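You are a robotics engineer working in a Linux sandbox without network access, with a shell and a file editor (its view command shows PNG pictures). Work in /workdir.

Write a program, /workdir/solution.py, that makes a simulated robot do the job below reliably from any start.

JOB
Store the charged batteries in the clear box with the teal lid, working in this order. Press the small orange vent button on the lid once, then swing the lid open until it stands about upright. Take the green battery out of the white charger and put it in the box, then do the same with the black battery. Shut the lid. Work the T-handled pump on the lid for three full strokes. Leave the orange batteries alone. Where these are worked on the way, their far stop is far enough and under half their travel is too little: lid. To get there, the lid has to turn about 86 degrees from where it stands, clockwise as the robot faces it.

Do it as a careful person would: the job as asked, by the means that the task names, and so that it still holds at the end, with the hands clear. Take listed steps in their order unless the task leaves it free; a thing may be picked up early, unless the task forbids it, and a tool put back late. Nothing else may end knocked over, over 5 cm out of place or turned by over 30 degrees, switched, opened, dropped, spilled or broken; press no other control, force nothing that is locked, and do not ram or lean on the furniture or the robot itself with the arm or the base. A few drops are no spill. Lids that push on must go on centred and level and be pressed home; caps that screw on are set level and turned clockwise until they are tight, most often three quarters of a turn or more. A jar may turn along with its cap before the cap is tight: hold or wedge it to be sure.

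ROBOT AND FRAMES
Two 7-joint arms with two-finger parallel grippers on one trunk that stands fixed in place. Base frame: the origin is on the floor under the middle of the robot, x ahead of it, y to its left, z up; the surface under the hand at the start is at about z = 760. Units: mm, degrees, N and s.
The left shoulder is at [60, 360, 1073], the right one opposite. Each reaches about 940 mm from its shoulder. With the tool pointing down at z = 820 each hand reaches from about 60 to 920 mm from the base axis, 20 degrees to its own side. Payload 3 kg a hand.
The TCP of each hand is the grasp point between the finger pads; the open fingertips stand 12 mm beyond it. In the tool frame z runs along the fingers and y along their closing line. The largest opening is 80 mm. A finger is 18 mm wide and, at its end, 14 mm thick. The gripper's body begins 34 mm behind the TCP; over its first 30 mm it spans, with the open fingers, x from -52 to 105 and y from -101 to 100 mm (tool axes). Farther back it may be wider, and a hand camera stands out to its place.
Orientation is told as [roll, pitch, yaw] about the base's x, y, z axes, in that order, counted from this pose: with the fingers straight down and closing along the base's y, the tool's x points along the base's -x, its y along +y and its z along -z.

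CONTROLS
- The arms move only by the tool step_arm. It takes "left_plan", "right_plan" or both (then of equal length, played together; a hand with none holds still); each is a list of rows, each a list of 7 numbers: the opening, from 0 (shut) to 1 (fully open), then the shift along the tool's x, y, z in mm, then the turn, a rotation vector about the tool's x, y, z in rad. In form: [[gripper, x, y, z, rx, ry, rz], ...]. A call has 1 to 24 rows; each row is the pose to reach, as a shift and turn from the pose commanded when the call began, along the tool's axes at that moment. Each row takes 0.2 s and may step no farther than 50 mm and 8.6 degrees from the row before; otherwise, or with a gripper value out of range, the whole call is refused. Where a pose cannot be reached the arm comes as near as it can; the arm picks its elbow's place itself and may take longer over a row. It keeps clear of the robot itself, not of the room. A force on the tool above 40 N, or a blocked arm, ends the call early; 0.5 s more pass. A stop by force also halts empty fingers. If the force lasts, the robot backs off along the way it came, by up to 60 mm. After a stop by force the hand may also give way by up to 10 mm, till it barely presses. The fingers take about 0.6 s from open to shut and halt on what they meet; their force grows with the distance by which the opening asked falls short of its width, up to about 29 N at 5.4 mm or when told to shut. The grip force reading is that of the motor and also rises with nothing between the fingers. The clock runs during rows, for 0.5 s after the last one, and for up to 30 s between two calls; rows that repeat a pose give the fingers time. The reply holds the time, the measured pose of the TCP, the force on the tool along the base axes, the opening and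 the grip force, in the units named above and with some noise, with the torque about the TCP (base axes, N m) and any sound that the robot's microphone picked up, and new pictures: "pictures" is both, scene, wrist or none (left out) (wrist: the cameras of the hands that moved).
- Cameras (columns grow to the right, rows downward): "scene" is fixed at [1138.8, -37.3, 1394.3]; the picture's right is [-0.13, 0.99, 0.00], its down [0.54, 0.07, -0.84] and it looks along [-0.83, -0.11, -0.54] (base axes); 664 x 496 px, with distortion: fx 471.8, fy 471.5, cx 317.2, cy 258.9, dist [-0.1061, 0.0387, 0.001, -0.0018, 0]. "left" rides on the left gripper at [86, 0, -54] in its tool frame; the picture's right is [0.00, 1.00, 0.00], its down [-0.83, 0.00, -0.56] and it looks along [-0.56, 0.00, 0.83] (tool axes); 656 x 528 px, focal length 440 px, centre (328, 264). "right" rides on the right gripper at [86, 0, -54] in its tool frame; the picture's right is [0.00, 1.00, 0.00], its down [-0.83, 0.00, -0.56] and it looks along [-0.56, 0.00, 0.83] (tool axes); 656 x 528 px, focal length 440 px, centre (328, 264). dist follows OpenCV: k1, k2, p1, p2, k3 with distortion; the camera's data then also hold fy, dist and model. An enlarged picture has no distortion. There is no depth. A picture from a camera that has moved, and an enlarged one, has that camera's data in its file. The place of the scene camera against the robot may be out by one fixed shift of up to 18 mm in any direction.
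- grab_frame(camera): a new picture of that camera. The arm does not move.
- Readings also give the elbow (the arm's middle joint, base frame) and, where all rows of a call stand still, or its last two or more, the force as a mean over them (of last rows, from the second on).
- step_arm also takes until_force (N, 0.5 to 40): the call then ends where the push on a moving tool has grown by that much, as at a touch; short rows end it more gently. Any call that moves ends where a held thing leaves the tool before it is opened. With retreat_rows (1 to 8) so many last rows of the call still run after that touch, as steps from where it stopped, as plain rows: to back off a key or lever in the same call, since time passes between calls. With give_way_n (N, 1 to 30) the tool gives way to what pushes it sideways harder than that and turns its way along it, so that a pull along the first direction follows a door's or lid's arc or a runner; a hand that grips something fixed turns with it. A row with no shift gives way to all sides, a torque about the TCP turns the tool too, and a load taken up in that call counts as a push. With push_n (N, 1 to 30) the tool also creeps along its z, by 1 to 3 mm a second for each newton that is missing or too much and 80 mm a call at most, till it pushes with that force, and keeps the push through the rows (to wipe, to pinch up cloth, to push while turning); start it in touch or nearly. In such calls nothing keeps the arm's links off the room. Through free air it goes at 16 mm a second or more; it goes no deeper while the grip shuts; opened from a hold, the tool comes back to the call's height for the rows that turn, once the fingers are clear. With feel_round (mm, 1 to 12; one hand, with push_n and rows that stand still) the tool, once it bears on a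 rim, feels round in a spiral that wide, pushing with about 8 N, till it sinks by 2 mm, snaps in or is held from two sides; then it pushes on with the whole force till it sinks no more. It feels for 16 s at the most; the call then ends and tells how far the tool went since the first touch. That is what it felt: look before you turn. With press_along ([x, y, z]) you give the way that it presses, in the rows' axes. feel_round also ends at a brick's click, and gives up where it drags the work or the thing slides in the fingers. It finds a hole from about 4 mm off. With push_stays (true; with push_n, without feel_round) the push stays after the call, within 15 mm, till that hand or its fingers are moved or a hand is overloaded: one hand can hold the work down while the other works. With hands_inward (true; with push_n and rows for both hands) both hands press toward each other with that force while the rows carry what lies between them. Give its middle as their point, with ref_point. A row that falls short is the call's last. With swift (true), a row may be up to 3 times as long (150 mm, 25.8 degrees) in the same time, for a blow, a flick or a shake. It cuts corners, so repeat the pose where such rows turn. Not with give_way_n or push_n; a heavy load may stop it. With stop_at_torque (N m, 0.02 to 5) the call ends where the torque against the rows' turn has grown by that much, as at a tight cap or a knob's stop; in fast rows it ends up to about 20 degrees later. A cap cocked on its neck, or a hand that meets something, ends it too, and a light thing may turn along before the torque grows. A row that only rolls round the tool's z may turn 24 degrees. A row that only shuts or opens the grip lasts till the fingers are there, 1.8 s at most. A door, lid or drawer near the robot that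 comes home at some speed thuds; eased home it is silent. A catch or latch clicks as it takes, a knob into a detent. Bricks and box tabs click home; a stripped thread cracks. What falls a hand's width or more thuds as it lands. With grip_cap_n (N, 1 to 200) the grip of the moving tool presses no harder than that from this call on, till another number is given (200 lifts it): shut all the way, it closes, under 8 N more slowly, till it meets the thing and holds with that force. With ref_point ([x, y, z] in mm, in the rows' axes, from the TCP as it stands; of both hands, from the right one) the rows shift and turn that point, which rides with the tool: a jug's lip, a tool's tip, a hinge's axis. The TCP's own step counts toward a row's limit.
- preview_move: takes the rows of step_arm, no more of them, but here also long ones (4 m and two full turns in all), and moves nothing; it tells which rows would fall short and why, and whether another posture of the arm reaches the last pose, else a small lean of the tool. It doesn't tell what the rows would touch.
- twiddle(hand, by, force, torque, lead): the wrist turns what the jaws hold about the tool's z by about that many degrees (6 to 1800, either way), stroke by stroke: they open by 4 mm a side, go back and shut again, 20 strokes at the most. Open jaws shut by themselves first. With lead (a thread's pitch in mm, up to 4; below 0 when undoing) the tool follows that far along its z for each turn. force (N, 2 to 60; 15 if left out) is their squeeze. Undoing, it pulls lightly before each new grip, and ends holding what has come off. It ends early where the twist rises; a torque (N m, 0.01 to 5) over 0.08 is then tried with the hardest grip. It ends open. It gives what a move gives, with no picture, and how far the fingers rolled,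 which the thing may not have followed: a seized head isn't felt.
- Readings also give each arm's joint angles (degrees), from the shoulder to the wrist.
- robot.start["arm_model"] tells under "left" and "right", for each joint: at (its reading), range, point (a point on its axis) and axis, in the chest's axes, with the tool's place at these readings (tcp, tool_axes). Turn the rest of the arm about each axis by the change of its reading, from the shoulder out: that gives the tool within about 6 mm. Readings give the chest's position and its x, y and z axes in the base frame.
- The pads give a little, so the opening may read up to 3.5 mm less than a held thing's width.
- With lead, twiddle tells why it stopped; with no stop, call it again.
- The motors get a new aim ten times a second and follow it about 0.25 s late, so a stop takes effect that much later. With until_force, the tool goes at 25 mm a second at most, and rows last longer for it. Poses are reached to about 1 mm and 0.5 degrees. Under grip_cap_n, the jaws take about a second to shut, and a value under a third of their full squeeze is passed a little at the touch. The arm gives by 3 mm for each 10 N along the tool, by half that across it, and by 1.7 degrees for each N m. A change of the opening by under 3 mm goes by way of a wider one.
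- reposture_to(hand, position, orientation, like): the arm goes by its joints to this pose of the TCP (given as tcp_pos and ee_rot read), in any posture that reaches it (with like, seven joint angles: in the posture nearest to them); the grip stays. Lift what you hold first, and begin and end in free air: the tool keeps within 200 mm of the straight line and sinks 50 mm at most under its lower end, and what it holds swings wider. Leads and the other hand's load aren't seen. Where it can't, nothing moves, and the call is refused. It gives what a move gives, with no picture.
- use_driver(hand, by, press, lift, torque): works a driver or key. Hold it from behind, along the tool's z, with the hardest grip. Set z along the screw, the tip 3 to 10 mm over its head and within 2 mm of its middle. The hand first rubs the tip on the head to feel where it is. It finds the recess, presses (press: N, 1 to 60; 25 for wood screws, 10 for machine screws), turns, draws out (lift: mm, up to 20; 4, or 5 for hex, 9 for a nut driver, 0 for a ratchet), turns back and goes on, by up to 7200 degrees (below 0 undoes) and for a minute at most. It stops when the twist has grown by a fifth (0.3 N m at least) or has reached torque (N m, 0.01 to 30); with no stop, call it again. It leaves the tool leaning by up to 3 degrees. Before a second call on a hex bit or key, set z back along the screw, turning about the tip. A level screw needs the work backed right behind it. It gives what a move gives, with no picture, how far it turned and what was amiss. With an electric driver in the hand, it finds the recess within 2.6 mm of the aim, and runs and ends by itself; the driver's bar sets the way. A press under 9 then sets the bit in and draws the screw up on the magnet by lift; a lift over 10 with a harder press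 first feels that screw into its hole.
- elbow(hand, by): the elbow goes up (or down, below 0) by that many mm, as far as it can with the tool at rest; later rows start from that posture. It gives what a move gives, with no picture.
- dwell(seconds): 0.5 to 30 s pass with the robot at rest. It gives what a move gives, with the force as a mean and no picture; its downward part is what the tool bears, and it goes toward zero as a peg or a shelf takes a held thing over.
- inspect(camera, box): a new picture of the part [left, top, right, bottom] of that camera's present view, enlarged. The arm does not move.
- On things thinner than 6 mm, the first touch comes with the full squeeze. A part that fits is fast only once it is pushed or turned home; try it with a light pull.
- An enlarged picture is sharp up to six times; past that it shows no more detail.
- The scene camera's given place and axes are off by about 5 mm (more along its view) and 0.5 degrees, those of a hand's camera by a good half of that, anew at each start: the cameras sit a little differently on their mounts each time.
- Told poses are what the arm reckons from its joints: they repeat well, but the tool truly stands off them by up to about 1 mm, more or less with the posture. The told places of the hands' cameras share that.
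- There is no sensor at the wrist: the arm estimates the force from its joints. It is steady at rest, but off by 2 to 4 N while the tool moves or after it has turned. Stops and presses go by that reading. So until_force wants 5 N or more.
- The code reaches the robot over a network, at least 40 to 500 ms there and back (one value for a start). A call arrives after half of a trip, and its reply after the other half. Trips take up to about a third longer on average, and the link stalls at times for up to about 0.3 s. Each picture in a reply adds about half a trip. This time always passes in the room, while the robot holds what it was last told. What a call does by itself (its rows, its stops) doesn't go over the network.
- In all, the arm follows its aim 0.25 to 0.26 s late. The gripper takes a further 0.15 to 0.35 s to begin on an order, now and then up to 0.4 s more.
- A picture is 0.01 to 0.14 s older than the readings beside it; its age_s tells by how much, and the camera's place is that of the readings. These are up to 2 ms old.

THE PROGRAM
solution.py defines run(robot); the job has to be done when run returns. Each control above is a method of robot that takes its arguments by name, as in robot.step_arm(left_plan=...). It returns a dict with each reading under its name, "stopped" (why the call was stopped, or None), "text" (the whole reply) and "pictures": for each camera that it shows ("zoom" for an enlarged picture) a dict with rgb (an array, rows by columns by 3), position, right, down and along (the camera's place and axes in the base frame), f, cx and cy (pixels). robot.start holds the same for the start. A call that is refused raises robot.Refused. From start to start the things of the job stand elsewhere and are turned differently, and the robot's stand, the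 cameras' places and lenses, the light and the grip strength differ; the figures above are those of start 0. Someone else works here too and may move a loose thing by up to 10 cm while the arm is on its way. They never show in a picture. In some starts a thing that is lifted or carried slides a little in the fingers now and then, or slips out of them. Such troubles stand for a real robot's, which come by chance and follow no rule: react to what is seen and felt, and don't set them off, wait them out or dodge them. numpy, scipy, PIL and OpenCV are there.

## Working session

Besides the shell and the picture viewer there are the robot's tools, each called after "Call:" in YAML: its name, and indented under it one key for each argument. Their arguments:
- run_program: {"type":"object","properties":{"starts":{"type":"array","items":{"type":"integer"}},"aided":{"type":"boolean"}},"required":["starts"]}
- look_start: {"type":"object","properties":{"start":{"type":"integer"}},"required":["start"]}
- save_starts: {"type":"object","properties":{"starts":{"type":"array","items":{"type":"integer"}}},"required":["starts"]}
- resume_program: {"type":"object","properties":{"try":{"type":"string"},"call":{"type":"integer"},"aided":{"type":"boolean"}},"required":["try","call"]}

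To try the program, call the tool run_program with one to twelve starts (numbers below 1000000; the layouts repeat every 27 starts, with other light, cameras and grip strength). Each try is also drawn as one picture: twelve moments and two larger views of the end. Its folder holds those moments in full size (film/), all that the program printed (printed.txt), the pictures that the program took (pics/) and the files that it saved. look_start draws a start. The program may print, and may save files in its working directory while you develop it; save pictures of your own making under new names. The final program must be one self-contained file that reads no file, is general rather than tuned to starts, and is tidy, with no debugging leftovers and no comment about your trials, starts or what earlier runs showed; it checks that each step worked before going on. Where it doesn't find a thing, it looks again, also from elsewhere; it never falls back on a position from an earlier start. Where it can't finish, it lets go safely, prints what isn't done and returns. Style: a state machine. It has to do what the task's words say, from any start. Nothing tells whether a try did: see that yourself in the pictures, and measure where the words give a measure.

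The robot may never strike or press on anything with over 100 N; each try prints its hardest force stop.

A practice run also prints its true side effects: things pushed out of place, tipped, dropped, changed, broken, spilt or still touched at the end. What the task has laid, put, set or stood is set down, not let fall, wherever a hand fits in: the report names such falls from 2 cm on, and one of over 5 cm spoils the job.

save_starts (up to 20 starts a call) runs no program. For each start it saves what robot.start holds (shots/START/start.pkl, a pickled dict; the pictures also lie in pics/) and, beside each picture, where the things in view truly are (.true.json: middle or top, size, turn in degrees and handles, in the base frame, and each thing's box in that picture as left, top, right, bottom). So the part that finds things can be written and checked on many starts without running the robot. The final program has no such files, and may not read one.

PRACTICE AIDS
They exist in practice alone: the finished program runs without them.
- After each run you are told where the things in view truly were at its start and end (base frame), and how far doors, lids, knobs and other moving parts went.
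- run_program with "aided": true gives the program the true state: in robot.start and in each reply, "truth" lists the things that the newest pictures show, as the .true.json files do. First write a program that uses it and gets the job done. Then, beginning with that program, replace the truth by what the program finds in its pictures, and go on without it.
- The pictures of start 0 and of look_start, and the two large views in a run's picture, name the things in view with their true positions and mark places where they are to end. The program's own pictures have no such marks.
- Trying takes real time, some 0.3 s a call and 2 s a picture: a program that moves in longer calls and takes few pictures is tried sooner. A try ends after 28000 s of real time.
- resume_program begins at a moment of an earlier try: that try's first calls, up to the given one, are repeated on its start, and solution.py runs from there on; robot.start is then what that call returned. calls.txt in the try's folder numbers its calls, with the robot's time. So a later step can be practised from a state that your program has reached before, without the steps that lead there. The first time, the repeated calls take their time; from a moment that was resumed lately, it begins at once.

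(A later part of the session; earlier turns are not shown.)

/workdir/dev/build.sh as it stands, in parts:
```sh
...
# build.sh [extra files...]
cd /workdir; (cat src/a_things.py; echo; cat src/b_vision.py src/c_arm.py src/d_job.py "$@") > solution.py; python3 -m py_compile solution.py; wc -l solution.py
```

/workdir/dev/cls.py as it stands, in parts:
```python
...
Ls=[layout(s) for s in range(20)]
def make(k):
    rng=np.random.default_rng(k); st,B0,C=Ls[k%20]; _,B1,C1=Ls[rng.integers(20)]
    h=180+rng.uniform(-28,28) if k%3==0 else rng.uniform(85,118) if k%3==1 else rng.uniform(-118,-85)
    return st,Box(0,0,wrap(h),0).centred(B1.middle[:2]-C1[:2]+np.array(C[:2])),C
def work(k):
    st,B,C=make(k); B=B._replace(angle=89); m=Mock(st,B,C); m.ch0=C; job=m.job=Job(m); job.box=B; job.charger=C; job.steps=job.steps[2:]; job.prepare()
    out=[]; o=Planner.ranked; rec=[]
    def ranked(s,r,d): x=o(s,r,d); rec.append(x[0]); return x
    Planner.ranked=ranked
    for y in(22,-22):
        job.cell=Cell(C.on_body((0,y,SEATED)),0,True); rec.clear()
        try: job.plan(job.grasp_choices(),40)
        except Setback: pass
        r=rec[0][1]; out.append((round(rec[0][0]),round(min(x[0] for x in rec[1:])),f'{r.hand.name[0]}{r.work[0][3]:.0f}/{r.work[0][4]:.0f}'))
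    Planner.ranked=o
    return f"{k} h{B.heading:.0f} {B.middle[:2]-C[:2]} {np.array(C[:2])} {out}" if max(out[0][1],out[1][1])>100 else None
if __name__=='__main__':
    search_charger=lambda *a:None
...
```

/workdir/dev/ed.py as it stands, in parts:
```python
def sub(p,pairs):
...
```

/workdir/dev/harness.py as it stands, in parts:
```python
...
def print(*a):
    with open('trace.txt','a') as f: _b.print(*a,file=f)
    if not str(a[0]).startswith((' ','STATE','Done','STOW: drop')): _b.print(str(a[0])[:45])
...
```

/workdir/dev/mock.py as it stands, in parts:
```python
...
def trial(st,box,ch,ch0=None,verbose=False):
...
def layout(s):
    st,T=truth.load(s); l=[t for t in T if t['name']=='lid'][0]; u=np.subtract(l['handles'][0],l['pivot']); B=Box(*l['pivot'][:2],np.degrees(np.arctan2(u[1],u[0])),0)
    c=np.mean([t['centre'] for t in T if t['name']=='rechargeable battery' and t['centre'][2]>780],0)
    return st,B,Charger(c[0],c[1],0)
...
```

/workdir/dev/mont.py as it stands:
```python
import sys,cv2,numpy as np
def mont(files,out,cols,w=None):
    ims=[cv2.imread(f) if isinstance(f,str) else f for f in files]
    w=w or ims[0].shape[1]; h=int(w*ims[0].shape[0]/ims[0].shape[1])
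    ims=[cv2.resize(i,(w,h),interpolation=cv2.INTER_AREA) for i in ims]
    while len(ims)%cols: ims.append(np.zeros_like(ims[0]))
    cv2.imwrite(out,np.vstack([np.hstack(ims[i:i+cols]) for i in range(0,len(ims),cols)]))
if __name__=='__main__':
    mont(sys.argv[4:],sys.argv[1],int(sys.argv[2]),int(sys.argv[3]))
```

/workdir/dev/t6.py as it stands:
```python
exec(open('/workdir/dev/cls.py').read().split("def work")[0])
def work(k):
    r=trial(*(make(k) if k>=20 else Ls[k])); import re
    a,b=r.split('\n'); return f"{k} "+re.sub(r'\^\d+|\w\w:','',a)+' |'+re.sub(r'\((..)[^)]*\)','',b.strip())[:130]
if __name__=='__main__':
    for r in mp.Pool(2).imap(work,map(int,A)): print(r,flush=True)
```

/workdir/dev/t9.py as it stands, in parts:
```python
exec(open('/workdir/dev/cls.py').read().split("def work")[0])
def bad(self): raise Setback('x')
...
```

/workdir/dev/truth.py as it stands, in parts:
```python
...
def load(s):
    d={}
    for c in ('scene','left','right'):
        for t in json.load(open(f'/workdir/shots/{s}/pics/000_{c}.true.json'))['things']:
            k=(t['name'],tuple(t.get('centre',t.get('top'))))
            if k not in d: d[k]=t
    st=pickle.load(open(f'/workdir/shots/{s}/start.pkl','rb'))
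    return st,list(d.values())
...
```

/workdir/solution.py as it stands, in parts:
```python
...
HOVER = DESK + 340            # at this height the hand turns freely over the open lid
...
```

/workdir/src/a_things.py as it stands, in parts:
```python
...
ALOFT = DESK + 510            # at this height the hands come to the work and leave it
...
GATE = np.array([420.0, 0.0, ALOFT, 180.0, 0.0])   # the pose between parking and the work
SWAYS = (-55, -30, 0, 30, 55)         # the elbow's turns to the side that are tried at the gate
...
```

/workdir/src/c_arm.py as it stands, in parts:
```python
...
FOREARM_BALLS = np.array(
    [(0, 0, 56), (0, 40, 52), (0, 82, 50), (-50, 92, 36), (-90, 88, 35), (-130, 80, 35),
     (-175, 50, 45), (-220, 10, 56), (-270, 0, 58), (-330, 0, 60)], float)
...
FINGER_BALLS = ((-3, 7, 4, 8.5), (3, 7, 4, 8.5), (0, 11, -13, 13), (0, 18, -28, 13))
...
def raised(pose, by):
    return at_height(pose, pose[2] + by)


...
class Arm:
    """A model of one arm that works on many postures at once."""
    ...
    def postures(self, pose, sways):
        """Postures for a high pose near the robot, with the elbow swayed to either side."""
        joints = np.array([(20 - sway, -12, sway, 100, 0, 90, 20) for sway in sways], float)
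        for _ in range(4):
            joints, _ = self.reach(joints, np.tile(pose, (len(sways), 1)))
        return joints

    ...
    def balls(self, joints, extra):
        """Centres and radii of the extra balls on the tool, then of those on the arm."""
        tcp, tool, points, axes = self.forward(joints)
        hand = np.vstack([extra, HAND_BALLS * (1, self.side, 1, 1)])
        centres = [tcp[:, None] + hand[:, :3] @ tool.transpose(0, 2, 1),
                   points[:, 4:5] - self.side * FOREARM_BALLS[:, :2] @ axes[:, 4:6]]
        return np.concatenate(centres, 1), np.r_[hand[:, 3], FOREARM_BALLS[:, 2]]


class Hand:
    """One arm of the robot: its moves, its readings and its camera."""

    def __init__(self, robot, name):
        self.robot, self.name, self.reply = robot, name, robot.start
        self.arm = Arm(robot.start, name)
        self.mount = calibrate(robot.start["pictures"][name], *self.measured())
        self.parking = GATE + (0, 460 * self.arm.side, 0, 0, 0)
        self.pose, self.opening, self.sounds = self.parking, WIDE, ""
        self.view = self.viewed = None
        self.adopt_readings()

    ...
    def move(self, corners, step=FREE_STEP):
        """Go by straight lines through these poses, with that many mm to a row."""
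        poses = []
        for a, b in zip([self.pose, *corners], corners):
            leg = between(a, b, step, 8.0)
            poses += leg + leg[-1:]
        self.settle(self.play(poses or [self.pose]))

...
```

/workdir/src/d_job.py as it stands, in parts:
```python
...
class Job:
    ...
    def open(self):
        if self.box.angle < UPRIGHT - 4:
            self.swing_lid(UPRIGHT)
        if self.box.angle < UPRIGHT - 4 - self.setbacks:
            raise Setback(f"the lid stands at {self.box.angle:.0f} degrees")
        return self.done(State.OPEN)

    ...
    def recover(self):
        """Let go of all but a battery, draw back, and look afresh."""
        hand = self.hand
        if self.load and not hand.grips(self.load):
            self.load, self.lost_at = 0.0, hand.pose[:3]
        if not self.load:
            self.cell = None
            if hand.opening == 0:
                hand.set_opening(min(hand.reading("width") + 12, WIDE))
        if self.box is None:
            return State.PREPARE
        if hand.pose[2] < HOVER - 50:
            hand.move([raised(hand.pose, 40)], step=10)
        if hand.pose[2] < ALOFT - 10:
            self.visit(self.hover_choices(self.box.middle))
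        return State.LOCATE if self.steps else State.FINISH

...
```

```bash
cd /workdir && cat > dev/cam.py <<'E'
import sys; A=sys.argv[1:]; sys.argv=sys.argv[:1]
exec(open('/workdir/dev/mock.py').read().split("if __name__")[0])
cams={54:[62,-652,1449],24:[176,-740,1418],14:[204,-751,1523],70:[222,693,1482],124:[233,599,1572],111:[300,-498,1510],3:[320,-501,1486],56:[534,492,1588],25:[636,491,1648],43:[747,-543,1555]}
st,B,C=layout(3)
for k,c in cams.items():
    a=Arm(st,'left' if c[1]>0 else 'right'); out=[]
    for x,y in((420,460),(420,400),(420,350),(420,300),(360,350),(360,460)):
        q=a.postures(np.array([x,y*a.side,ALOFT,180,0.]),[0]); Cc,r=a.balls(q,np.zeros((0,4)))
        out.append(round((np.linalg.norm(Cc[0]-c,axis=1)-r).min()))
    g=[]
    for q in a.postures(GATE,SWAYS):
        Cc,r=a.balls(q[None],np.zeros((0,4))); g.append(round((np.linalg.norm(Cc[0]-c,axis=1)-r).min()))
    print(k,c,out,'gate',g)
import glob,pickle
for f in sorted(glob.glob('/workdir/shots/*/start.pkl'))[:40]:
    s=pickle.load(open(f,'rb')); print(np.array(s['left_tcp_pos']),np.array(s['right_tcp_pos']),end=';')
E
python3 dev/cam.py
```

```text
54 [62, -652, 1449] [168, 186, 198, 208, 195, 166] gate [287, 297, 311, 332, 379]
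24 [176, -740, 1418] [272, 295, 309, 324, 318, 251] gate [369, 383, 402, 429, 481]
14 [204, -751, 1523] [273, 313, 330, 343, 340, 252] gate [380, 396, 415, 443, 500]
70 [222, 693, 1482] [209, 255, 278, 293, 278, 188] gate [324, 340, 360, 390, 447]
124 [233, 599, 1572] [145, 184, 217, 232, 201, 122] gate [250, 266, 286, 317, 376]
111 [300, -498, 1510] [9, 50, 89, 129, 85, 6] gate [179, 199, 222, 255, 312]
3 [320, -501, 1486] [-5, 44, 85, 127, 90, 10] gate [193, 213, 236, 269, 323]
56 [534, 492, 1588] [91, 116, 148, 187, 188, 143] gate [368, 385, 404, 430, 442]
25 [636, 491, 1648] [208, 221, 242, 270, 289, 260] gate [471, 481, 485, 492, 504]
43 [747, -543, 1555] [292, 311, 334, 361, 386, 350] gate [561, 565, 570, 575, 575]
[ 577.   88. 1256.] [ 483. -350. 1209.];[ 646.  189. 1188.] [ 563. -344. 1162.];[ 514.  166. 1201.] [ 419. -335. 1177.];[ 470.  320. 1204.] [ 477.  -89. 1208.];[ 512.  366. 1264.] [ 568. -123. 1267.];[ 477.  303. 1177.] [ 569. -140. 1223.];[ 624.  245. 1269.] [ 559. -239. 1256.];[ 467.  242. 1245.] [ 627. -266. 1242.];[ 512.  253. 1218.] [ 605. -189. 1251.];[ 461.  403. 1228.] [ 586.  -11. 1184.];[ 591.  204. 1222.] [ 466. -256. 1184.];[ 567.  335. 1223.] [ 549. -166. 1263.];[ 508.  130. 1228.] [ 580. -373. 1264.];[ 520.  422. 1179.] [ 485.    1. 1214.];[ 549.   84. 1261.] [ 521. -405. 1174.];[ 627.  199. 1242.] [ 494. -222. 1206.];[ 546.   88. 1196.] [ 500. -378. 1200.];[ 504.  175. 1183.] [ 459. -313. 1237.];[ 563.  122. 1267.] [ 451. -304. 1172.];[ 478.  452. 1223.] [ 552.  -42. 1180.];[ 523.   92. 1245.] [ 562. -389. 1223.];[ 552.  180. 1208.] [ 556. -269. 1213.];[ 588.  282. 1221.] [ 575. -307. 1214.];[ 581.  229. 1249.] [ 639. -229. 1235.];[ 493.  269. 1253.] [ 597. -284. 1229.];[ 506.  286. 1264.] [ 634. -209. 1188.];[ 538.  178. 1234.] [ 523. -360.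 1244.];[ 652.  174. 1222.] [ 512. -357. 1191.];[ 551.  286. 1170.] [ 552. -125. 1238.];[ 471.  329. 1266.] [ 543. -140. 1247.];[ 570.  381. 1247.] [ 645. -263. 1167.];[ 607.  279. 1212.] [ 439. -205. 1161.];[ 596.  302. 1259.] [ 490. -191. 1164.];[ 626.  231. 1206.] [ 606. -205. 1174.];[ 563.  298. 1165.] [ 543. -174. 1195.];[ 514.  448. 1234.] [ 513.  -86. 1251.];[ 477.  209. 1268.] [ 538. -298. 1232.];[ 637.  262. 1197.] [ 546. -167. 1199.];[ 590.  306. 1270.] [ 558. -106. 1216.];[ 560.  174. 1208.] [ 620. -323. 1191.];
```

```bash
cd /workdir && python3 - <<'E'
exec(open('dev/ed.py').read())
sub('src/c_arm.py',[
('''        return np.concatenate(centres, 1), np.r_[hand[:, 3], FOREARM_BALLS[:, 2]]
''','''        return np.concatenate(centres, 1), np.r_[hand[:, 3], FOREARM_BALLS[:, 2]]

    def parking(self, camera):
        """A high pose as far to the side as the room's camera leaves space for."""
        def room(pose):
            centres, radii = self.balls(self.postures(pose, [0]), FINGER_BALLS)
            return np.min(np.linalg.norm(centres - camera, axis=-1) - radii, initial=80)

        return max((GATE + (0, y * self.side, 0, 0, 0) for y in (460, 400, 340)), key=room)
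'''),
('''        self.parking = GATE + (0, 460 * self.arm.side, 0, 0, 0)
''','''        self.parking = self.arm.parking(robot.start["pictures"]["scene"]["position"])
'''),
])
sub('src/d_job.py',[
('''        if hand.pose[2] < HOVER - 50:
            hand.move([raised(hand.pose, 40)], step=10)
''','''        if hand.pose[2] < HOVER - 50:
            with contextlib.suppress(Setback):        # the planner may find another way out
                hand.move([raised(hand.pose, 40)], step=10)
'''),
])
E
bash dev/build.sh; awk 'length>100' solution.py; OMP_NUM_THREADS=1 timeout 575 python3 dev/t6.py 0 3 9 14 2>&1 | cut -c1-170; python3 - <<'E'
import pickle,sys; sys.path.insert(0,'/workdir')
import solution as S
for s in (0,3,14,54,56,70):
    st=pickle.load(open(f'/workdir/shots/{s}/start.pkl','rb'))
    print(s,[S.Arm(st,h).parking(st['pictures']['scene']['position'])[1] for h in('left','right')])
E
cp solution.py dev/solution_v3.py; python3 -c "
print([(n,n%27) for n in (138,165,2001,2002,2003,2004,2005,2006,2007,2008,2009,2010,2011)])"
```

```text
1461 solution.py
0 t221+12 G-33l104/-18 l104/0 G15l0/4 l104/0 G-33r360/-20 G-33r104/0 r104/0 r194/0 |lamp66 fan85 wall150 lee13 lid9 rim32
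3 t193+12 G15r285/-18 r285/-10 r180/-20 r285/-10 r180/-16 r285/-10 r285/-0 r375/0 |lamp11 fan92 wall210 lee28 lid15 rim45
9 t183+9 G15r333/-18 r333/-10 r360/0 r333/-20 r360/4 r333/-20 r333/-0 r243/0 |lamp58 fan93 wall189 lee38 lid15 rim46
14 t200+13 G42r343/-18 r343/-10 G-33r180/4 r343/-20 r180/-4 r343/-20 r343/10 r253/0 |lamp42 fan93 wall233 lee27 lid15 rim27
0 [np.float64(460.0), np.float64(-460.0)]
3 [np.float64(460.0), np.float64(-340.0)]
14 [np.float64(460.0), np.float64(-460.0)]
54 [np.float64(460.0), np.float64(-460.0)]
56 [np.float64(460.0), np.float64(-460.0)]
70 [np.float64(460.0), np.float64(-460.0)]
[(138, 3), (165, 3), (2001, 3), (2002, 4), (2003, 5), (2004, 6), (2005, 7), (2006, 8), (2007, 9), (2008, 10), (2009, 11), (2010, 12), (2011, 13)]
```

```bash
cd /workdir && cat > dev/t10.py <<'E'
exec(open('/workdir/dev/cls.py').read().split("def work")[0])
def work(k):
    r=trial(*(make(k) if k>=20 else Ls[k])); import re
    a,b=r.split('\n'); return f"{k}:"+re.search(r'lamp(\S+)',b).group(1)+(' BAD'+b[b.index("['"):][:100] if "['" in b else '')
if __name__=='__main__':
    for r in mp.Pool(2).imap(work,map(int,A)): print(r,end=' ',flush=True)
E
OMP_NUM_THREADS=1 timeout 575 python3 dev/t10.py 3 11 5 2 $(seq 100 155)
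```

```text
3:11(pr) 11:18(st) 5:28(pr) 2:32(st) 100:66(pr) 101:42(pr) 102:59(op) 103:11(pr) 104:62(pr) 105:28(pr) 106:73(pr) 107:53(op) 108:42(pr) BAD['FETCH: there is no clear way to the place', 'FETCH: there is no clear way to the place', 'FETCH: t 109:39(op) 110:39(op) 111:110(pr) 112:94(pr) 113:123(pr) 114:42(pr) 115:166(op) BAD['FETCH: there is no clear way to the place', 'FETCH: there is no clear way to the place', 'FETCH: t 116:148(pr) 117:75(st) 118:52(pr) 119:34(pr) 120:66(pr) 121:42(pr) BAD['FETCH: there is no clear way to the place', 'FETCH: there is no clear way to the place', 'FETCH: t 122:60(pr) 123:11(pr) BAD['FETCH: there is no clear way to the place', 'FETCH: there is no clear way to the place', 'FETCH: t 124:62(pr) 125:28(pr) 126:73(pr) BAD['FETCH: there is no clear way to the place', 'FETCH: there is no clear way to the place', 'FETCH: t 127:68(pr) BAD['FETCH: there is no clear way to the place', 'FETCH: there is no clear way to the place', 'FETCH: t 128:42(pr) 129:50(op) 130:125(pr) 131:110(pr) 132:74(op) 133:123(pr) BAD['FETCH: there is no clear way to the place', 'FETCH: there is no clear way to the place', 'FETCH: t 134:42(pr) 135:220(pr) BAD['FETCH: there is no clear way to the place', 'FETCH: there is no clear way to the place', 'FETCH: t 136:97(op) BAD['FETCH: there is no clear way to the place', 'FETCH: there is no clear way to the place', 'FETCH: t 137:127(pr) 138:52(pr) 139:34(pr) 140:66(pr) 141:42(pr) 142:60(pr) 143:11(pr) 144:62(pr) BAD['STOW: there is no clear way to the place'] 145:28(pr) 146:73(pr) 147:68(pr) BAD['FETCH: there is no clear way to the place', 'FETCH: there is no clear way to the place', 'FETCH: t 148:42(pr) 149:58(pr) 150:125(pr) BAD['FETCH: there is no clear way to the place', 'FETCH: there is no clear way to the place',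 'FETCH: t 151:88(fe) 152:94(pr) 153:113(op) 154:42(pr) 155:54(op) 
```

Call:
run_program:
  starts: [2001,2002,2003,2004,2005,2006,2007,2008,2009,2010,2011,2012]
  aided: false

```text
start 2001: the program ran to its end; ended at 238 s after 93 calls; force stops 0; side effects: none; picture: runs/020_start2001/film.png
truly, at the start (base frame, mm): vent key middle [512.0, 121.0, 862.0], slid to -0.0 (shut 0.0, open 2.0); lid middle [459.0, 147.0, 857.0], turned to -0.0 degrees (shut 0.0, open 90.0); rechargeable battery middle [690.0, 42.0, 786.0], turned -90.0 degrees; rechargeable battery middle [690.0, -2.0, 786.0], turned -90.0 degrees; pump handle middle [455.0, 160.0, 932.0], slid to -0.0 (shut 0.0, open 40.0); desk fan vanes middle [674.0, -341.0, 1025.0], turned to 0.0 degrees (shut 0.0, open 180.0); desk lamp middle [701.0, 470.0, 988.0], turned -80.0 degrees
truly, at the end (base frame, mm): vent key middle [510.0, 123.0, 862.0], slid to -0.0 (shut 0.0, open 2.0); lid middle [456.0, 149.0, 857.0], turned to -0.0 degrees (shut 0.0, open 90.0); rechargeable battery middle [475.0, 127.0, 771.0], turned 15.0 degrees; vacuum box top [455.0, 152.0, 764.0], turned 15.0 degrees; rechargeable battery middle [448.0, 127.0, 771.0], turned 41.0 degrees; pump handle middle [453.0, 161.0, 932.0], slid to -0.0 (shut 0.0, open 40.0); desk fan vanes middle [674.0, -341.0, 1025.0], turned to 0.0 degrees (shut 0.0, open 180.0)
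truly, parts that move: vent key slides from 0 (shut) to 2 (open) mm: -0 at the start, -0 to 1.6 on the way, -0 at the end; lid turns from 0 (shut) to 90 (open) degrees: -0 at the start, -0 to 89.9 on the way, -0 at the end; pump handle slides from 0 (shut) to 40 (open) mm: -0 at the start, -0 to 40 on the way, -0 at the end; desk fan vanes turns from 0 (shut) to 180 (open) degrees: 0 at the start, 0 to 0 on the way, 0 at the end; right desk drawer slides from 0 (shut) to 355 (open) mm: 0 at the start, 0 to 0 on the way, 0 at the end; desk lamp switch slides from 0 (shut) to 2 (open) mm: -0 at the start, -0 to -0 on the way, -0 at the end; desk fan speed dial turns from 0 (shut) to 120 (open) degrees: 0 at the start, 0 to 0 on the way, 0 at the end; spring contact slides from 0 (shut) to 2 (open) mm: 1.5 at the start, -0 to 1.6 on the way, -0 at the end
Done: press the vent button.
Done: open the lid.
Done: put the green battery in the box.
Done: put the black battery in the box.
Done: shut the lid.
Done: work the pump for three strokes.
The job is done.

start 2002: the program ran to its end; ended at 232 s after 82 calls; force stops 0; side effects: none; picture: runs/020_start2002/film.png
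truly, at the start (base frame, mm): vent key middle [497.0, -193.0, 862.0], slid to -0.0 (shut 0.0, open 2.0); lid middle [453.0, -153.0, 857.0], turned to -0.0 degrees (shut 0.0, open 90.0); rechargeable battery middle [690.0, -158.0, 786.0], turned -90.0 degrees; rechargeable battery middle [690.0, -202.0, 786.0], turned -90.0 degrees; pump handle middle [453.0, -140.0, 932.0], slid to -0.0 (shut 0.0, open 40.0); desk fan vanes middle [674.0, -541.0, 1025.0], turned to 0.0 degrees (shut 0.0, open 180.0); rechargeable battery middle [490.0, -360.0, 767.0], turned -90.0 degrees; rechargeable battery middle [490.0, -330.0, 767.0], turned -90.0 degrees; desk fan middle [715.0, -551.0, 959.0], turned -105.0 degrees; desk lamp middle [701.0, 270.0, 988.0], turned -80.0 degrees; desk fan speed dial middle [647.0, -533.0, 807.0], turned to 0.0 degrees (shut 0.0, open 120.0); vacuum box middle [453.0, -143.0, 804.0], turned -1.0 degrees; charging pad plug middle [938.0, 40.0, 940.0], turned -90.0 degrees
truly, at the end (base frame, mm): vent key middle [496.0, -191.0, 862.0], slid to -0.0 (shut 0.0, open 2.0); lid middle [451.0, -152.0, 857.0], turned to -0.0 degrees (shut 0.0, open 90.0); rechargeable battery middle [462.0, -173.0, 771.0], turned -157.0 degrees; rechargeable battery middle [439.0, -169.0, 771.0], turned -178.0 degrees; pump handle middle [452.0, -139.0, 932.0], slid to -0.0 (shut 0.0, open 40.0); desk fan vanes middle [674.0, -541.0, 1025.0], turned to 0.0 degrees (shut 0.0, open 180.0)
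truly, parts that move: vent key slides from 0 (shut) to 2 (open) mm: -0 at the start, -0 to 1.6 on the way, -0 at the end; lid turns from 0 (shut) to 90 (open) degrees: -0 at the start, -0 to 89 on the way, -0 at the end; pump handle slides from 0 (shut) to 40 (open) mm: -0 at the start, -0 to 40 on the way, -0 at the end; desk fan vanes turns from 0 (shut) to 180 (open) degrees: 0 at the start, 0 to 0 on the way, 0 at the end; desk fan speed dial turns from 0 (shut) to 120 (open) degrees: 0 at the start, 0 to 0 on the way, 0 at the end; spring contact slides from 0 (shut) to 2 (open) mm: 1.5 at the start, -0 to 1.6 on the way, -0 at the end
Done: press the vent button.
Done: open the lid.
Done: put the green battery in the box.
Done: put the black battery in the box.
Done: shut the lid.
Done: work the pump for three strokes.
The job is done.

start 2003: the program ran to its end; ended at 232 s after 86 calls; force stops 0; side effects: none; picture: runs/020_start2003/film.png
truly, at the start (base frame, mm): vent key middle [553.0, 19.0, 862.0], slid to -0.0 (shut 0.0, open 2.0); lid middle [529.0, -35.0, 857.0], turned to -0.0 degrees (shut 0.0, open 90.0); rechargeable battery middle [740.0, -108.0, 786.0], turned -90.0 degrees; rechargeable battery middle [740.0, -152.0, 786.0], turned -90.0 degrees; pump handle middle [516.0, -39.0, 932.0], slid to -0.0 (shut 0.0, open 40.0); desk fan vanes middle [725.0, -491.0, 1025.0], turned to 0.0 degrees (shut 0.0, open 180.0); rechargeable battery middle [540.0, -310.0, 767.0], turned -90.0 degrees; rechargeable battery middle [540.0, -280.0, 767.0], turned -90.0 degrees
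truly, at the end (base frame, mm): vent key middle [548.0, 22.0, 862.0], slid to -0.0 (shut 0.0, open 2.0); lid middle [526.0, -33.0, 857.0], turned to 0.1 degrees (shut 0.0, open 90.0); pump handle middle [513.0, -37.0, 932.0], slid to -0.0 (shut 0.0, open 40.0); desk fan vanes middle [725.0, -491.0, 1025.0], turned to 0.0 degrees (shut 0.0, open 180.0)
truly, parts that move: vent key slides from 0 (shut) to 2 (open) mm: -0 at the start, -0 to 1.8 on the way, -0 at the end; lid turns from 0 (shut) to 90 (open) degrees: -0 at the start, -0 to 88.2 on the way, 0.1 at the end; pump handle slides from 0 (shut) to 40 (open) mm: -0 at the start, -0 to 40 on the way, -0 at the end; desk fan vanes turns from 0 (shut) to 180 (open) degrees: 0 at the start, 0 to 0 on the way, 0 at the end; desk lamp switch slides from 0 (shut) to 2 (open) mm: -0 at the start, -0 to -0 on the way, -0 at the end; right desk drawer slides from 0 (shut) to 355 (open) mm: 0 at the start, 0 to 0 on the way, 0 at the end; spring contact slides from 0 (shut) to 2 (open) mm: 1.5 at the start, -0 to 1.6 on the way, -0 at the end
Done: press the vent button.
Done: open the lid.
Done: put the green battery in the box.
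Done: put the black battery in the box.
Done: shut the lid.
Done: work the pump for three strokes.
The job is done.

start 2004: the program ran to its end; ended at 205 s after 82 calls; force stops 0; side effects: none; picture: runs/020_start2004/film.png
truly, at the start (base frame, mm): vent key middle [653.0, 23.0, 862.0], slid to -0.0 (shut 0.0, open 2.0); lid middle [604.0, -11.0, 857.0], turned to -0.0 degrees (shut 0.0, open 90.0); rechargeable battery middle [790.0, -8.0, 786.0], turned -90.0 degrees; rechargeable battery middle [790.0, -52.0, 786.0], turned -90.0 degrees; pump handle middle [591.0, -8.0, 932.0], slid to -0.0 (shut 0.0, open 40.0); desk fan vanes middle [774.0, -391.0, 1025.0], turned to 0.0 degrees (shut 0.0, open 180.0); rechargeable battery middle [590.0, -210.0, 767.0], turned -90.0 degrees; rechargeable battery middle [590.0, -180.0, 767.0], turned -90.0 degrees; desk lamp middle [801.0, 420.0, 988.0], turned -80.0 degrees; vacuum box middle [594.0, -8.0, 804.0], turned 76.0 degrees; desk fan middle [815.0, -401.0, 959.0], turned -105.0 degrees; desk fan speed dial middle [747.0, -383.0, 807.0], turned to 0.0 degrees (shut 0.0, open 120.0)
truly, at the end (base frame, mm): vent key middle [648.0, 23.0, 862.0], slid to -0.0 (shut 0.0, open 2.0); lid middle [599.0, -11.0, 857.0], turned to 0.1 degrees (shut 0.0, open 90.0); rechargeable battery middle [603.0, -30.0, 771.0], turned -96.0 degrees; rechargeable battery middle [647.0, 2.0, 771.0], turned 39.0 degrees; pump handle middle [586.0, -7.0, 932.0], slid to -0.0 (shut 0.0, open 40.0); desk fan vanes middle [774.0, -391.0, 1025.0], turned to 0.0 degrees (shut 0.0, open 180.0)
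truly, parts that move: vent key slides from 0 (shut) to 2 (open) mm: -0 at the start, -0 to 1.7 on the way, -0 at the end; lid turns from 0 (shut) to 90 (open) degrees: -0 at the start, -0 to 87.9 on the way, 0.1 at the end; pump handle slides from 0 (shut) to 40 (open) mm: -0 at the start, -0 to 40 on the way, -0 at the end; desk fan vanes turns from 0 (shut) to 180 (open) degrees: 0 at the start, 0 to 0 on the way, 0 at the end; desk fan speed dial turns from 0 (shut) to 120 (open) degrees: 0 at the start, 0 to 0 on the way, 0 at the end; spring contact slides from 0 (shut) to 2 (open) mm: 1.5 at the start, -0 to 1.6 on the way, -0 at the end; desk lamp switch slides from 0 (shut) to 2 (open) mm: -0 at the start, -0 to -0 on the way, -0 at the end
Done: press the vent button.
Done: open the lid.
Done: put the green battery in the box.
Done: put the black battery in the box.
Done: shut the lid.
Done: work the pump for three strokes.
The job is done.

start 2005: the program ran to its end; ended at 252 s after 94 calls; force stops 0; side effects: none; picture: runs/020_start2005/film.png
truly, at the start (base frame, mm): vent key middle [654.0, -49.0, 862.0], slid to -0.0 (shut 0.0, open 2.0); lid middle [616.0, -4.0, 857.0], turned to -0.0 degrees (shut 0.0, open 90.0); rechargeable battery middle [840.0, -108.0, 786.0], turned -90.0 degrees; rechargeable battery middle [840.0, -152.0, 786.0], turned -90.0 degrees; pump handle middle [617.0, 9.0, 932.0], slid to -0.0 (shut 0.0, open 40.0); desk fan vanes middle [825.0, -491.0, 1025.0], turned to 0.0 degrees (shut 0.0, open 180.0); desk lamp middle [851.0, 320.0, 988.0], turned -80.0 degrees; rechargeable battery middle [640.0, -280.0, 767.0], turned -90.0 degrees; rechargeable battery middle [640.0, -310.0, 767.0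], turned -90.0 degrees; vacuum box middle [617.0, 6.0, 804.0], turned -8.0 degrees
truly, at the end (base frame, mm): vent key middle [654.0, -48.0, 862.0], slid to -0.0 (shut 0.0, open 2.0); lid middle [614.0, -3.0, 857.0], turned to -0.0 degrees (shut 0.0, open 90.0); rechargeable battery middle [628.0, -22.0, 771.0], turned 4.0 degrees; rechargeable battery middle [598.0, -19.0, 771.0], turned -9.0 degrees; pump handle middle [616.0, 10.0, 932.0], slid to -0.0 (shut 0.0, open 40.0)
truly, parts that move: vent key slides from 0 (shut) to 2 (open) mm: -0 at the start, -0 to 1.7 on the way, -0 at the end; lid turns from 0 (shut) to 90 (open) degrees: -0 at the start, -0 to 89.3 on the way, -0 at the end; pump handle slides from 0 (shut) to 40 (open) mm: -0 at the start, -0 to 39.8 on the way, -0 at the end; desk fan vanes turns from 0 (shut) to 180 (open) degrees: 0 at the start, 0 to 0 on the way, 0 at the end; spring contact slides from 0 (shut) to 2 (open) mm: 1.5 at the start, -0 to 1.6 on the way, -0 at the end; desk lamp switch slides from 0 (shut) to 2 (open) mm: -0 at the start, -0 to -0 on the way, -0 at the end; desk fan speed dial turns from 0 (shut) to 120 (open) degrees: 0 at the start, 0 to 0 on the way, 0 at the end
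VENT: the fingers missed the button
Done: press the vent button.
Done: open the lid.
Done: put the green battery in the box.
Done: put the black battery in the box.
Done: shut the lid.
Done: work the pump for three strokes.
The job is done.

start 2006: the program ran to its end; ended at 208 s after 82 calls; force stops 0; side effects: none; picture: runs/020_start2006/film.png
truly, at the start (base frame, mm): vent key middle [495.0, 162.0, 862.0], slid to -0.0 (shut 0.0, open 2.0); lid middle [465.0, 110.0, 857.0], turned to -0.0 degrees (shut 0.0, open 90.0); rechargeable battery middle [690.0, -58.0, 786.0], turned -90.0 degrees; rechargeable battery middle [690.0, -102.0, 786.0], turned -90.0 degrees; pump handle middle [452.0, 108.0, 932.0], slid to -0.0 (shut 0.0, open 40.0); desk fan vanes middle [674.0, -441.0, 1025.0], turned to 0.0 degrees (shut 0.0, open 180.0); battery charger plug middle [938.0, -80.0, 940.0], turned -90.0 degrees; desk lamp middle [701.0, 370.0, 988.0], turned -80.0 degrees
truly, at the end (base frame, mm): vent key middle [492.0, 164.0, 862.0], slid to -0.0 (shut 0.0, open 2.0); lid middle [462.0, 113.0, 857.0], turned to -0.0 degrees (shut 0.0, open 90.0); pump handle middle [449.0, 110.0, 932.0], slid to -0.0 (shut 0.0, open 40.0); desk fan vanes middle [674.0, -441.0, 1025.0], turned to 0.0 degrees (shut 0.0, open 180.0)
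truly, parts that move: vent key slides from 0 (shut) to 2 (open) mm: -0 at the start, -0 to 1.9 on the way, -0 at the end; lid turns from 0 (shut) to 90 (open) degrees: -0 at the start, -0 to 89.1 on the way, -0 at the end; pump handle slides from 0 (shut) to 40 (open) mm: -0 at the start, -0 to 40 on the way, -0 at the end; desk fan vanes turns from 0 (shut) to 180 (open) degrees: 0 at the start, 0 to 0 on the way, 0 at the end; spring contact slides from 0 (shut) to 2 (open) mm: 1.5 at the start, -0 to 1.6 on the way, -0 at the end
Done: press the vent button.
Done: open the lid.
Done: put the green battery in the box.
Done: put the black battery in the box.
Done: shut the lid.
Done: work the pump for three strokes.
The job is done.

start 2007: the program ran to its end; ended at 207 s after 84 calls; force stops 0; side effects: none; picture: runs/020_start2007/film.png
truly, at the start (base frame, mm): vent key middle [590.0, -94.0, 862.0], slid to -0.0 (shut 0.0, open 2.0); lid middle [535.0, -116.0, 857.0], turned to -0.0 degrees (shut 0.0, open 90.0); rechargeable battery middle [740.0, -108.0, 786.0], turned -90.0 degrees; rechargeable battery middle [740.0, -152.0, 786.0], turned -90.0 degrees; pump handle middle [523.0, -109.0, 932.0], slid to -0.0 (shut 0.0, open 40.0); desk fan vanes middle [724.0, -491.0, 1025.0], turned to 0.0 degrees (shut 0.0, open 180.0); rechargeable battery middle [540.0, -310.0, 767.0], turned -90.0 degrees; rechargeable battery middle [540.0, -280.0, 767.0], turned -90.0 degrees; desk fan middle [765.0, -501.0, 959.0], turned -105.0 degrees; desk fan speed dial middle [697.0, -483.0, 807.0], turned to 0.0 degrees (shut 0.0, open 120.0)
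truly, at the end (base frame, mm): vent key middle [584.0, -94.0, 862.0], slid to -0.0 (shut 0.0, open 2.0); lid middle [529.0, -117.0, 857.0], turned to -0.0 degrees (shut 0.0, open 90.0); rechargeable battery middle [559.0, -117.0, 771.0], turned -115.0 degrees; rechargeable battery middle [548.0, -142.0, 771.0], turned 64.0 degrees; pump handle middle [517.0, -111.0, 932.0], slid to -0.0 (shut 0.0, open 40.0); desk fan vanes middle [724.0, -491.0, 1025.0], turned to 0.0 degrees (shut 0.0, open 180.0)
truly, parts that move: vent key slides from 0 (shut) to 2 (open) mm: -0 at the start, -0 to 1.7 on the way, -0 at the end; lid turns from 0 (shut) to 90 (open) degrees: -0 at the start, -0 to 88.4 on the way, -0 at the end; pump handle slides from 0 (shut) to 40 (open) mm: -0 at the start, -0 to 40 on the way, -0 at the end; desk fan vanes turns from 0 (shut) to 180 (open) degrees: 0 at the start, 0 to 0 on the way, 0 at the end; desk fan speed dial turns from 0 (shut) to 120 (open) degrees: 0 at the start, 0 to 0 on the way, 0 at the end; spring contact slides from 0 (shut) to 2 (open) mm: 1.5 at the start, -0 to 1.6 on the way, -0 at the end
Done: press the vent button.
Done: open the lid.
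Done: put the green battery in the box.
Done: put the black battery in the box.
Done: shut the lid.
Done: work the pump for three strokes.
The job is done.

start 2008: the program ran to its end; ended at 336 s after 130 calls; force stops 0; side effects: none; picture: runs/020_start2008/film.png
truly, at the start (base frame, mm): vent key middle [618.0, -44.0, 862.0], slid to -0.0 (shut 0.0, open 2.0); lid middle [596.0, -99.0, 857.0], turned to -0.0 degrees (shut 0.0, open 90.0); rechargeable battery middle [790.0, -108.0, 786.0], turned -90.0 degrees; rechargeable battery middle [790.0, -152.0, 786.0], turned -90.0 degrees; pump handle middle [584.0, -103.0, 932.0], slid to -0.0 (shut 0.0, open 40.0); desk fan vanes middle [774.0, -491.0, 1025.0], turned to 0.0 degrees (shut 0.0, open 180.0); desk fan middle [815.0, -501.0, 959.0], turned -105.0 degrees; rechargeable battery middle [590.0, -310.0, 767.0], turned -90.0 degrees; desk fan speed dial middle [747.0, -483.0, 807.0], turned to 0.0 degrees (shut 0.0, open 120.0); rechargeable battery middle [590.0, -280.0, 767.0], turned -90.0 degrees
truly, at the end (base frame, mm): vent key middle [613.0, -45.0, 863.0], slid to -0.0 (shut 0.0, open 2.0); lid middle [591.0, -100.0, 857.0], turned to 0.2 degrees (shut 0.0, open 90.0); vacuum box top [588.0, -101.0, 764.0], turned 109.0 degrees; pump handle middle [578.0, -105.0, 932.0], slid to -0.0 (shut 0.0, open 40.0); desk fan vanes middle [774.0, -491.0, 1025.0], turned to 0.0 degrees (shut 0.0, open 180.0)
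truly, parts that move: vent key slides from 0 (shut) to 2 (open) mm: -0 at the start, -0 to 1.7 on the way, -0 at the end; lid turns from 0 (shut) to 90 (open) degrees: -0 at the start, -0 to 89.3 on the way, 0.2 at the end; pump handle slides from 0 (shut) to 40 (open) mm: -0 at the start, -0 to 40 on the way, -0 at the end; desk fan vanes turns from 0 (shut) to 180 (open) degrees: 0 at the start, 0 to 0 on the way, 0 at the end; desk fan speed dial turns from 0 (shut) to 120 (open) degrees: 0 at the start, 0 to 0 on the way, 0 at the end; spring contact slides from 0 (shut) to 2 (open) mm: 1.5 at the start, -0 to 1.6 on the way, -0 at the end; left desk drawer slides from 0 (shut) to 355 (open) mm: 0 at the start, 0 to 0 on the way, 0 at the end
Done: press the vent button.
Done: open the lid.
FETCH: stopped in row 1 (right hand): the held thing left the tool; the commanded pose is now the measured one
FETCH: stopped in row 1 (left hand): the held thing left the tool; the commanded pose is now the measured one
FETCH: the fingers did not get hold of the battery
Done: put the green battery in the box.
Done: put the black battery in the box.
Done: shut the lid.
Done: work the pump for three strokes.
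The job is done.

start 2009: the program ran to its end; ended at 235 s after 92 calls; force stops 0; side effects: none; picture: runs/020_start2009/film.png
truly, at the start (base frame, mm): vent key middle [470.0, 202.0, 862.0], slid to -0.0 (shut 0.0, open 2.0); lid middle [504.0, 153.0, 857.0], turned to -0.0 degrees (shut 0.0, open 90.0); rechargeable battery middle [740.0, -58.0, 786.0], turned -90.0 degrees; rechargeable battery middle [740.0, -102.0, 786.0], turned -90.0 degrees; pump handle middle [501.0, 140.0, 932.0], slid to -0.0 (shut 0.0, open 40.0); desk fan vanes middle [724.0, -441.0, 1025.0], turned to 0.0 degrees (shut 0.0, open 180.0)
truly, at the end (base frame, mm): vent key middle [469.0, 197.0, 862.0], slid to -0.0 (shut 0.0, open 2.0); lid middle [504.0, 148.0, 857.0], turned to -0.0 degrees (shut 0.0, open 90.0); rechargeable battery middle [496.0, 172.0, 771.0], turned 166.0 degrees; pump handle middle [501.0, 135.0, 932.0], slid to -0.0 (shut 0.0, open 40.0); desk fan vanes middle [724.0, -441.0, 1025.0], turned to 0.0 degrees (shut 0.0, open 180.0)
truly, parts that move: vent key slides from 0 (shut) to 2 (open) mm: -0 at the start, -0 to 1.7 on the way, -0 at the end; lid turns from 0 (shut) to 90 (open) degrees: -0 at the start, -0 to 87.9 on the way, -0 at the end; pump handle slides from 0 (shut) to 40 (open) mm: -0 at the start, -0 to 40 on the way, -0 at the end; desk fan vanes turns from 0 (shut) to 180 (open) degrees: 0 at the start, 0 to 0 on the way, 0 at the end; left desk drawer slides from 0 (shut) to 355 (open) mm: 0 at the start, 0 to 0 on the way, 0 at the end; desk lamp switch slides from 0 (shut) to 2 (open) mm: -0 at the start, -0 to -0 on the way, -0 at the end; spring contact slides from 0 (shut) to 2 (open) mm: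 1.5 at the start, -0 to 1.6 on the way, -0 at the end
Done: press the vent button.
Done: open the lid.
Done: put the green battery in the box.
Done: put the black battery in the box.
Done: shut the lid.
Done: work the pump for three strokes.
The job is done.

start 2010: the program ran to its end; ended at 202 s after 82 calls; force stops 0; side effects: none; picture: runs/020_start2010/film.png
truly, at the start (base frame, mm): vent key middle [546.0, 140.0, 862.0], slid to -0.0 (shut 0.0, open 2.0); lid middle [526.0, 84.0, 857.0], turned to -0.0 degrees (shut 0.0, open 90.0); rechargeable battery middle [740.0, 42.0, 786.0], turned -90.0 degrees; rechargeable battery middle [740.0, -2.0, 786.0], turned -90.0 degrees; pump handle middle [514.0, 79.0, 932.0], slid to -0.0 (shut 0.0, open 40.0); desk fan vanes middle [724.0, -341.0, 1025.0], turned to 0.0 degrees (shut 0.0, open 180.0)
truly, at the end (base frame, mm): vent key middle [543.0, 141.0, 862.0], slid to -0.0 (shut 0.0, open 2.0); lid middle [523.0, 85.0, 857.0], turned to -0.0 degrees (shut 0.0, open 90.0); pump handle middle [510.0, 81.0, 932.0], slid to -0.0 (shut 0.0, open 40.0); desk fan vanes middle [724.0, -341.0, 1025.0], turned to 0.0 degrees (shut 0.0, open 180.0)
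truly, parts that move: vent key slides from 0 (shut) to 2 (open) mm: -0 at the start, -0 to 1.8 on the way, -0 at the end; lid turns from 0 (shut) to 90 (open) degrees: -0 at the start, -0 to 88.9 on the way, -0 at the end; pump handle slides from 0 (shut) to 40 (open) mm: -0 at the start, -0 to 40 on the way, -0 at the end; desk fan vanes turns from 0 (shut) to 180 (open) degrees: 0 at the start, 0 to 0 on the way, 0 at the end; desk lamp switch slides from 0 (shut) to 2 (open) mm: -0 at the start, -0 to -0 on the way, -0 at the end; spring contact slides from 0 (shut) to 2 (open) mm: 1.5 at the start, -0 to 1.6 on the way, -0 at the end; desk fan speed dial turns from 0 (shut) to 120 (open) degrees: 0 at the start, 0 to 0 on the way, 0 at the end
Done: press the vent button.
Done: open the lid.
Done: put the green battery in the box.
Done: put the black battery in the box.
Done: shut the lid.
Done: work the pump for three strokes.
The job is done.

start 2011: the program ran to its end; ended at 220 s after 83 calls; force stops 0; side effects: none; picture: runs/020_start2011/film.png
truly, at the start (base frame, mm): vent key middle [626.0, 39.0, 862.0], slid to -0.0 (shut 0.0, open 2.0); lid middle [569.0, 55.0, 857.0], turned to -0.0 degrees (shut 0.0, open 90.0); rechargeable battery middle [790.0, -58.0, 786.0], turned -90.0 degrees; rechargeable battery middle [790.0, -102.0, 786.0], turned -90.0 degrees; pump handle middle [564.0, 67.0, 932.0], slid to -0.0 (shut 0.0, open 40.0); desk fan vanes middle [774.0, -441.0, 1025.0], turned to 0.0 degrees (shut 0.0, open 180.0); rechargeable battery middle [590.0, -230.0, 767.0], turned -90.0 degrees; rechargeable battery middle [590.0, -260.0, 767.0], turned -90.0 degrees; vacuum box middle [565.0, 65.0, 804.0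], turned 25.0 degrees
truly, at the end (base frame, mm): vent key middle [625.0, 42.0, 862.0], slid to -0.0 (shut 0.0, open 2.0); lid middle [568.0, 58.0, 857.0], turned to -0.0 degrees (shut 0.0, open 90.0); rechargeable battery middle [588.0, 47.0, 771.0], turned 25.0 degrees; rechargeable battery middle [563.0, 37.0, 771.0], turned 26.0 degrees; pump handle middle [562.0, 70.0, 932.0], slid to -0.0 (shut 0.0, open 40.0); desk fan vanes middle [774.0, -441.0, 1025.0], turned to 0.0 degrees (shut 0.0, open 180.0)
truly, parts that move: vent key slides from 0 (shut) to 2 (open) mm: -0 at the start, -0 to 1.6 on the way, -0 at the end; lid turns from 0 (shut) to 90 (open) degrees: -0 at the start, -0 to 89.4 on the way, -0 at the end; pump handle slides from 0 (shut) to 40 (open) mm: -0 at the start, -0 to 39.9 on the way, -0 at the end; desk fan vanes turns from 0 (shut) to 180 (open) degrees: 0 at the start, 0 to 0 on the way, 0 at the end; desk lamp switch slides from 0 (shut) to 2 (open) mm: -0 at the start, -0 to -0 on the way, -0 at the end; desk fan speed dial turns from 0 (shut) to 120 (open) degrees: 0 at the start, 0 to 0 on the way, 0 at the end; spring contact slides from 0 (shut) to 2 (open) mm: 1.5 at the start, -0 to 1.6 on the way, -0 at the end
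Done: press the vent button.
Done: open the lid.
Done: put the green battery in the box.
Done: put the black battery in the box.
Done: shut the lid.
Done: work the pump for three strokes.
The job is done.

start 2012: the program ran to its end; ended at 209 s after 87 calls; force stops 0; side effects: none; picture: runs/020_start2012/film.png
truly, at the start (base frame, mm): vent key middle [481.0, 26.0, 862.0], slid to -0.0 (shut 0.0, open 2.0); lid middle [431.0, -5.0, 857.0], turned to -0.0 degrees (shut 0.0, open 90.0); rechargeable battery middle [640.0, -8.0, 786.0], turned -90.0 degrees; rechargeable battery middle [640.0, -52.0, 786.0], turned -90.0 degrees; pump handle middle [418.0, -1.0, 932.0], slid to -0.0 (shut 0.0, open 40.0); desk fan vanes middle [624.0, -391.0, 1025.0], turned to 0.0 degrees (shut 0.0, open 180.0); desk fan middle [665.0, -401.0, 959.0], turned -105.0 degrees; desk fan plug middle [888.0, -210.0, 940.0], turned -90.0 degrees; desk fan speed dial middle [597.0, -383.0, 807.0], turned to 0.0 degrees (shut 0.0, open 120.0); charging pad plug middle [888.0, 190.0, 940.0], turned -90.0 degrees; desk lamp middle [651.0, 420.0, 988.0], turned -80.0 degrees; egg cooker plug middle [938.0, 200.0, 975.0], turned 90.0 degrees; desk fan cord middle [828.0, -275.0, 792.0]; battery charger plug middle [888.0, -30.0, 940.0], turned -90.0 degrees
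truly, at the end (base frame, mm): vent key middle [476.0, 26.0, 862.0], slid to -0.0 (shut 0.0, open 2.0); lid middle [426.0, -5.0, 857.0], turned to 0.0 degrees (shut 0.0, open 90.0); rechargeable battery middle [455.0, 1.0, 771.0], turned 72.0 degrees; rechargeable battery middle [433.0, -20.0, 771.0], turned 73.0 degrees; pump handle middle [413.0, -1.0, 932.0], slid to -0.0 (shut 0.0, open 40.0); desk fan vanes middle [624.0, -391.0, 1025.0], turned to 0.0 degrees (shut 0.0, open 180.0)
truly, parts that move: vent key slides from 0 (shut) to 2 (open) mm: -0 at the start, -0 to 1.7 on the way, -0 at the end; lid turns from 0 (shut) to 90 (open) degrees: -0 at the start, -0 to 88.9 on the way, 0 at the end; pump handle slides from 0 (shut) to 40 (open) mm: -0 at the start, -0 to 40 on the way, -0 at the end; desk fan vanes turns from 0 (shut) to 180 (open) degrees: 0 at the start, 0 to 0 on the way, 0 at the end; desk fan speed dial turns from 0 (shut) to 120 (open) degrees: 0 at the start, 0 to 0 on the way, 0 at the end; spring contact slides from 0 (shut) to 2 (open) mm: 1.5 at the start, -0 to 1.6 on the way, -0 at the end; desk lamp switch slides from 0 (shut) to 2 (open) mm: -0 at the start, -0 to -0 on the way, -0 at the end
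Done: press the vent button.
Done: open the lid.
Done: put the green battery in the box.
Done: put the black battery in the box.
Done: shut the lid.
Done: work the pump for three strokes.
The job is done.
```

```bash
cd /workdir && head -28 runs/020_start2005/calls.txt | cut -c1-200; ls runs/020_start2005/pics | grep -v json | head -14 | tr '\n' ' '; python3 - <<'E'
import sys,cv2,glob,json; sys.path.insert(0,'dev')
from mont import mont
ims=[]
for f in sorted(glob.glob('runs/020_start2005/pics/*.png'))[3:11]:
    im=cv2.resize(cv2.imread(f),(656,528)); cv2.putText(im,f.split('/')[-1][:-4],(5,45),0,1.3,(0,0,255),3); ims.append(im); print(f[-14:],json.load(open(f[:-3]+'json'))['position'])
mont(ims,'/tmp/m.jpg',4,440)
E
```

```text
1 6.8 s step_arm
2 9.7 s step_arm
3 10.0 s grab_frame
4 16.7 s reposture_to
5 22.0 s step_arm
6 22.3 s grab_frame
7 24.4 s step_arm
8 24.8 s grab_frame
9 26.2 s step_arm
10 32.9 s step_arm
11 34.5 s step_arm
12 34.9 s grab_frame
13 36.6 s step_arm
14 38.4 s step_arm
15 41.4 s step_arm
16 41.7 s grab_frame
17 48.0 s step_arm
18 48.4 s grab_frame
19 49.9 s step_arm
20 58.0 s step_arm
21 59.6 s step_arm
22 60.0 s grab_frame
23 63.6 s step_arm
24 64.0 s grab_frame
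25 65.5 s step_arm
26 72.6 s step_arm
27 75.3 s step_arm
28 81.0 s step_arm
000_left.png 000_right.png 000_scene.png 004_scene.png 009_right.png 011_right.png 016_right.png 021_right.png 024_right.png 029_right.png 032_right.png 043_right.png 044_scene.png 047_right.png /004_scene.png [1247.6, -21.3, 1516.5]
/009_right.png [636.5, -143.0, 999.4]
/011_right.png [638.7, -153.4, 999.3]
/016_right.png [637.3, -157.0, 999.7]
/021_right.png [602.5, -84.5, 1170.7]
/024_right.png [639.0, -145.8, 1024.5]
/029_right.png [638.2, -147.3, 1023.6]
/032_right.png [586.8, -192.2, 986.1]
```

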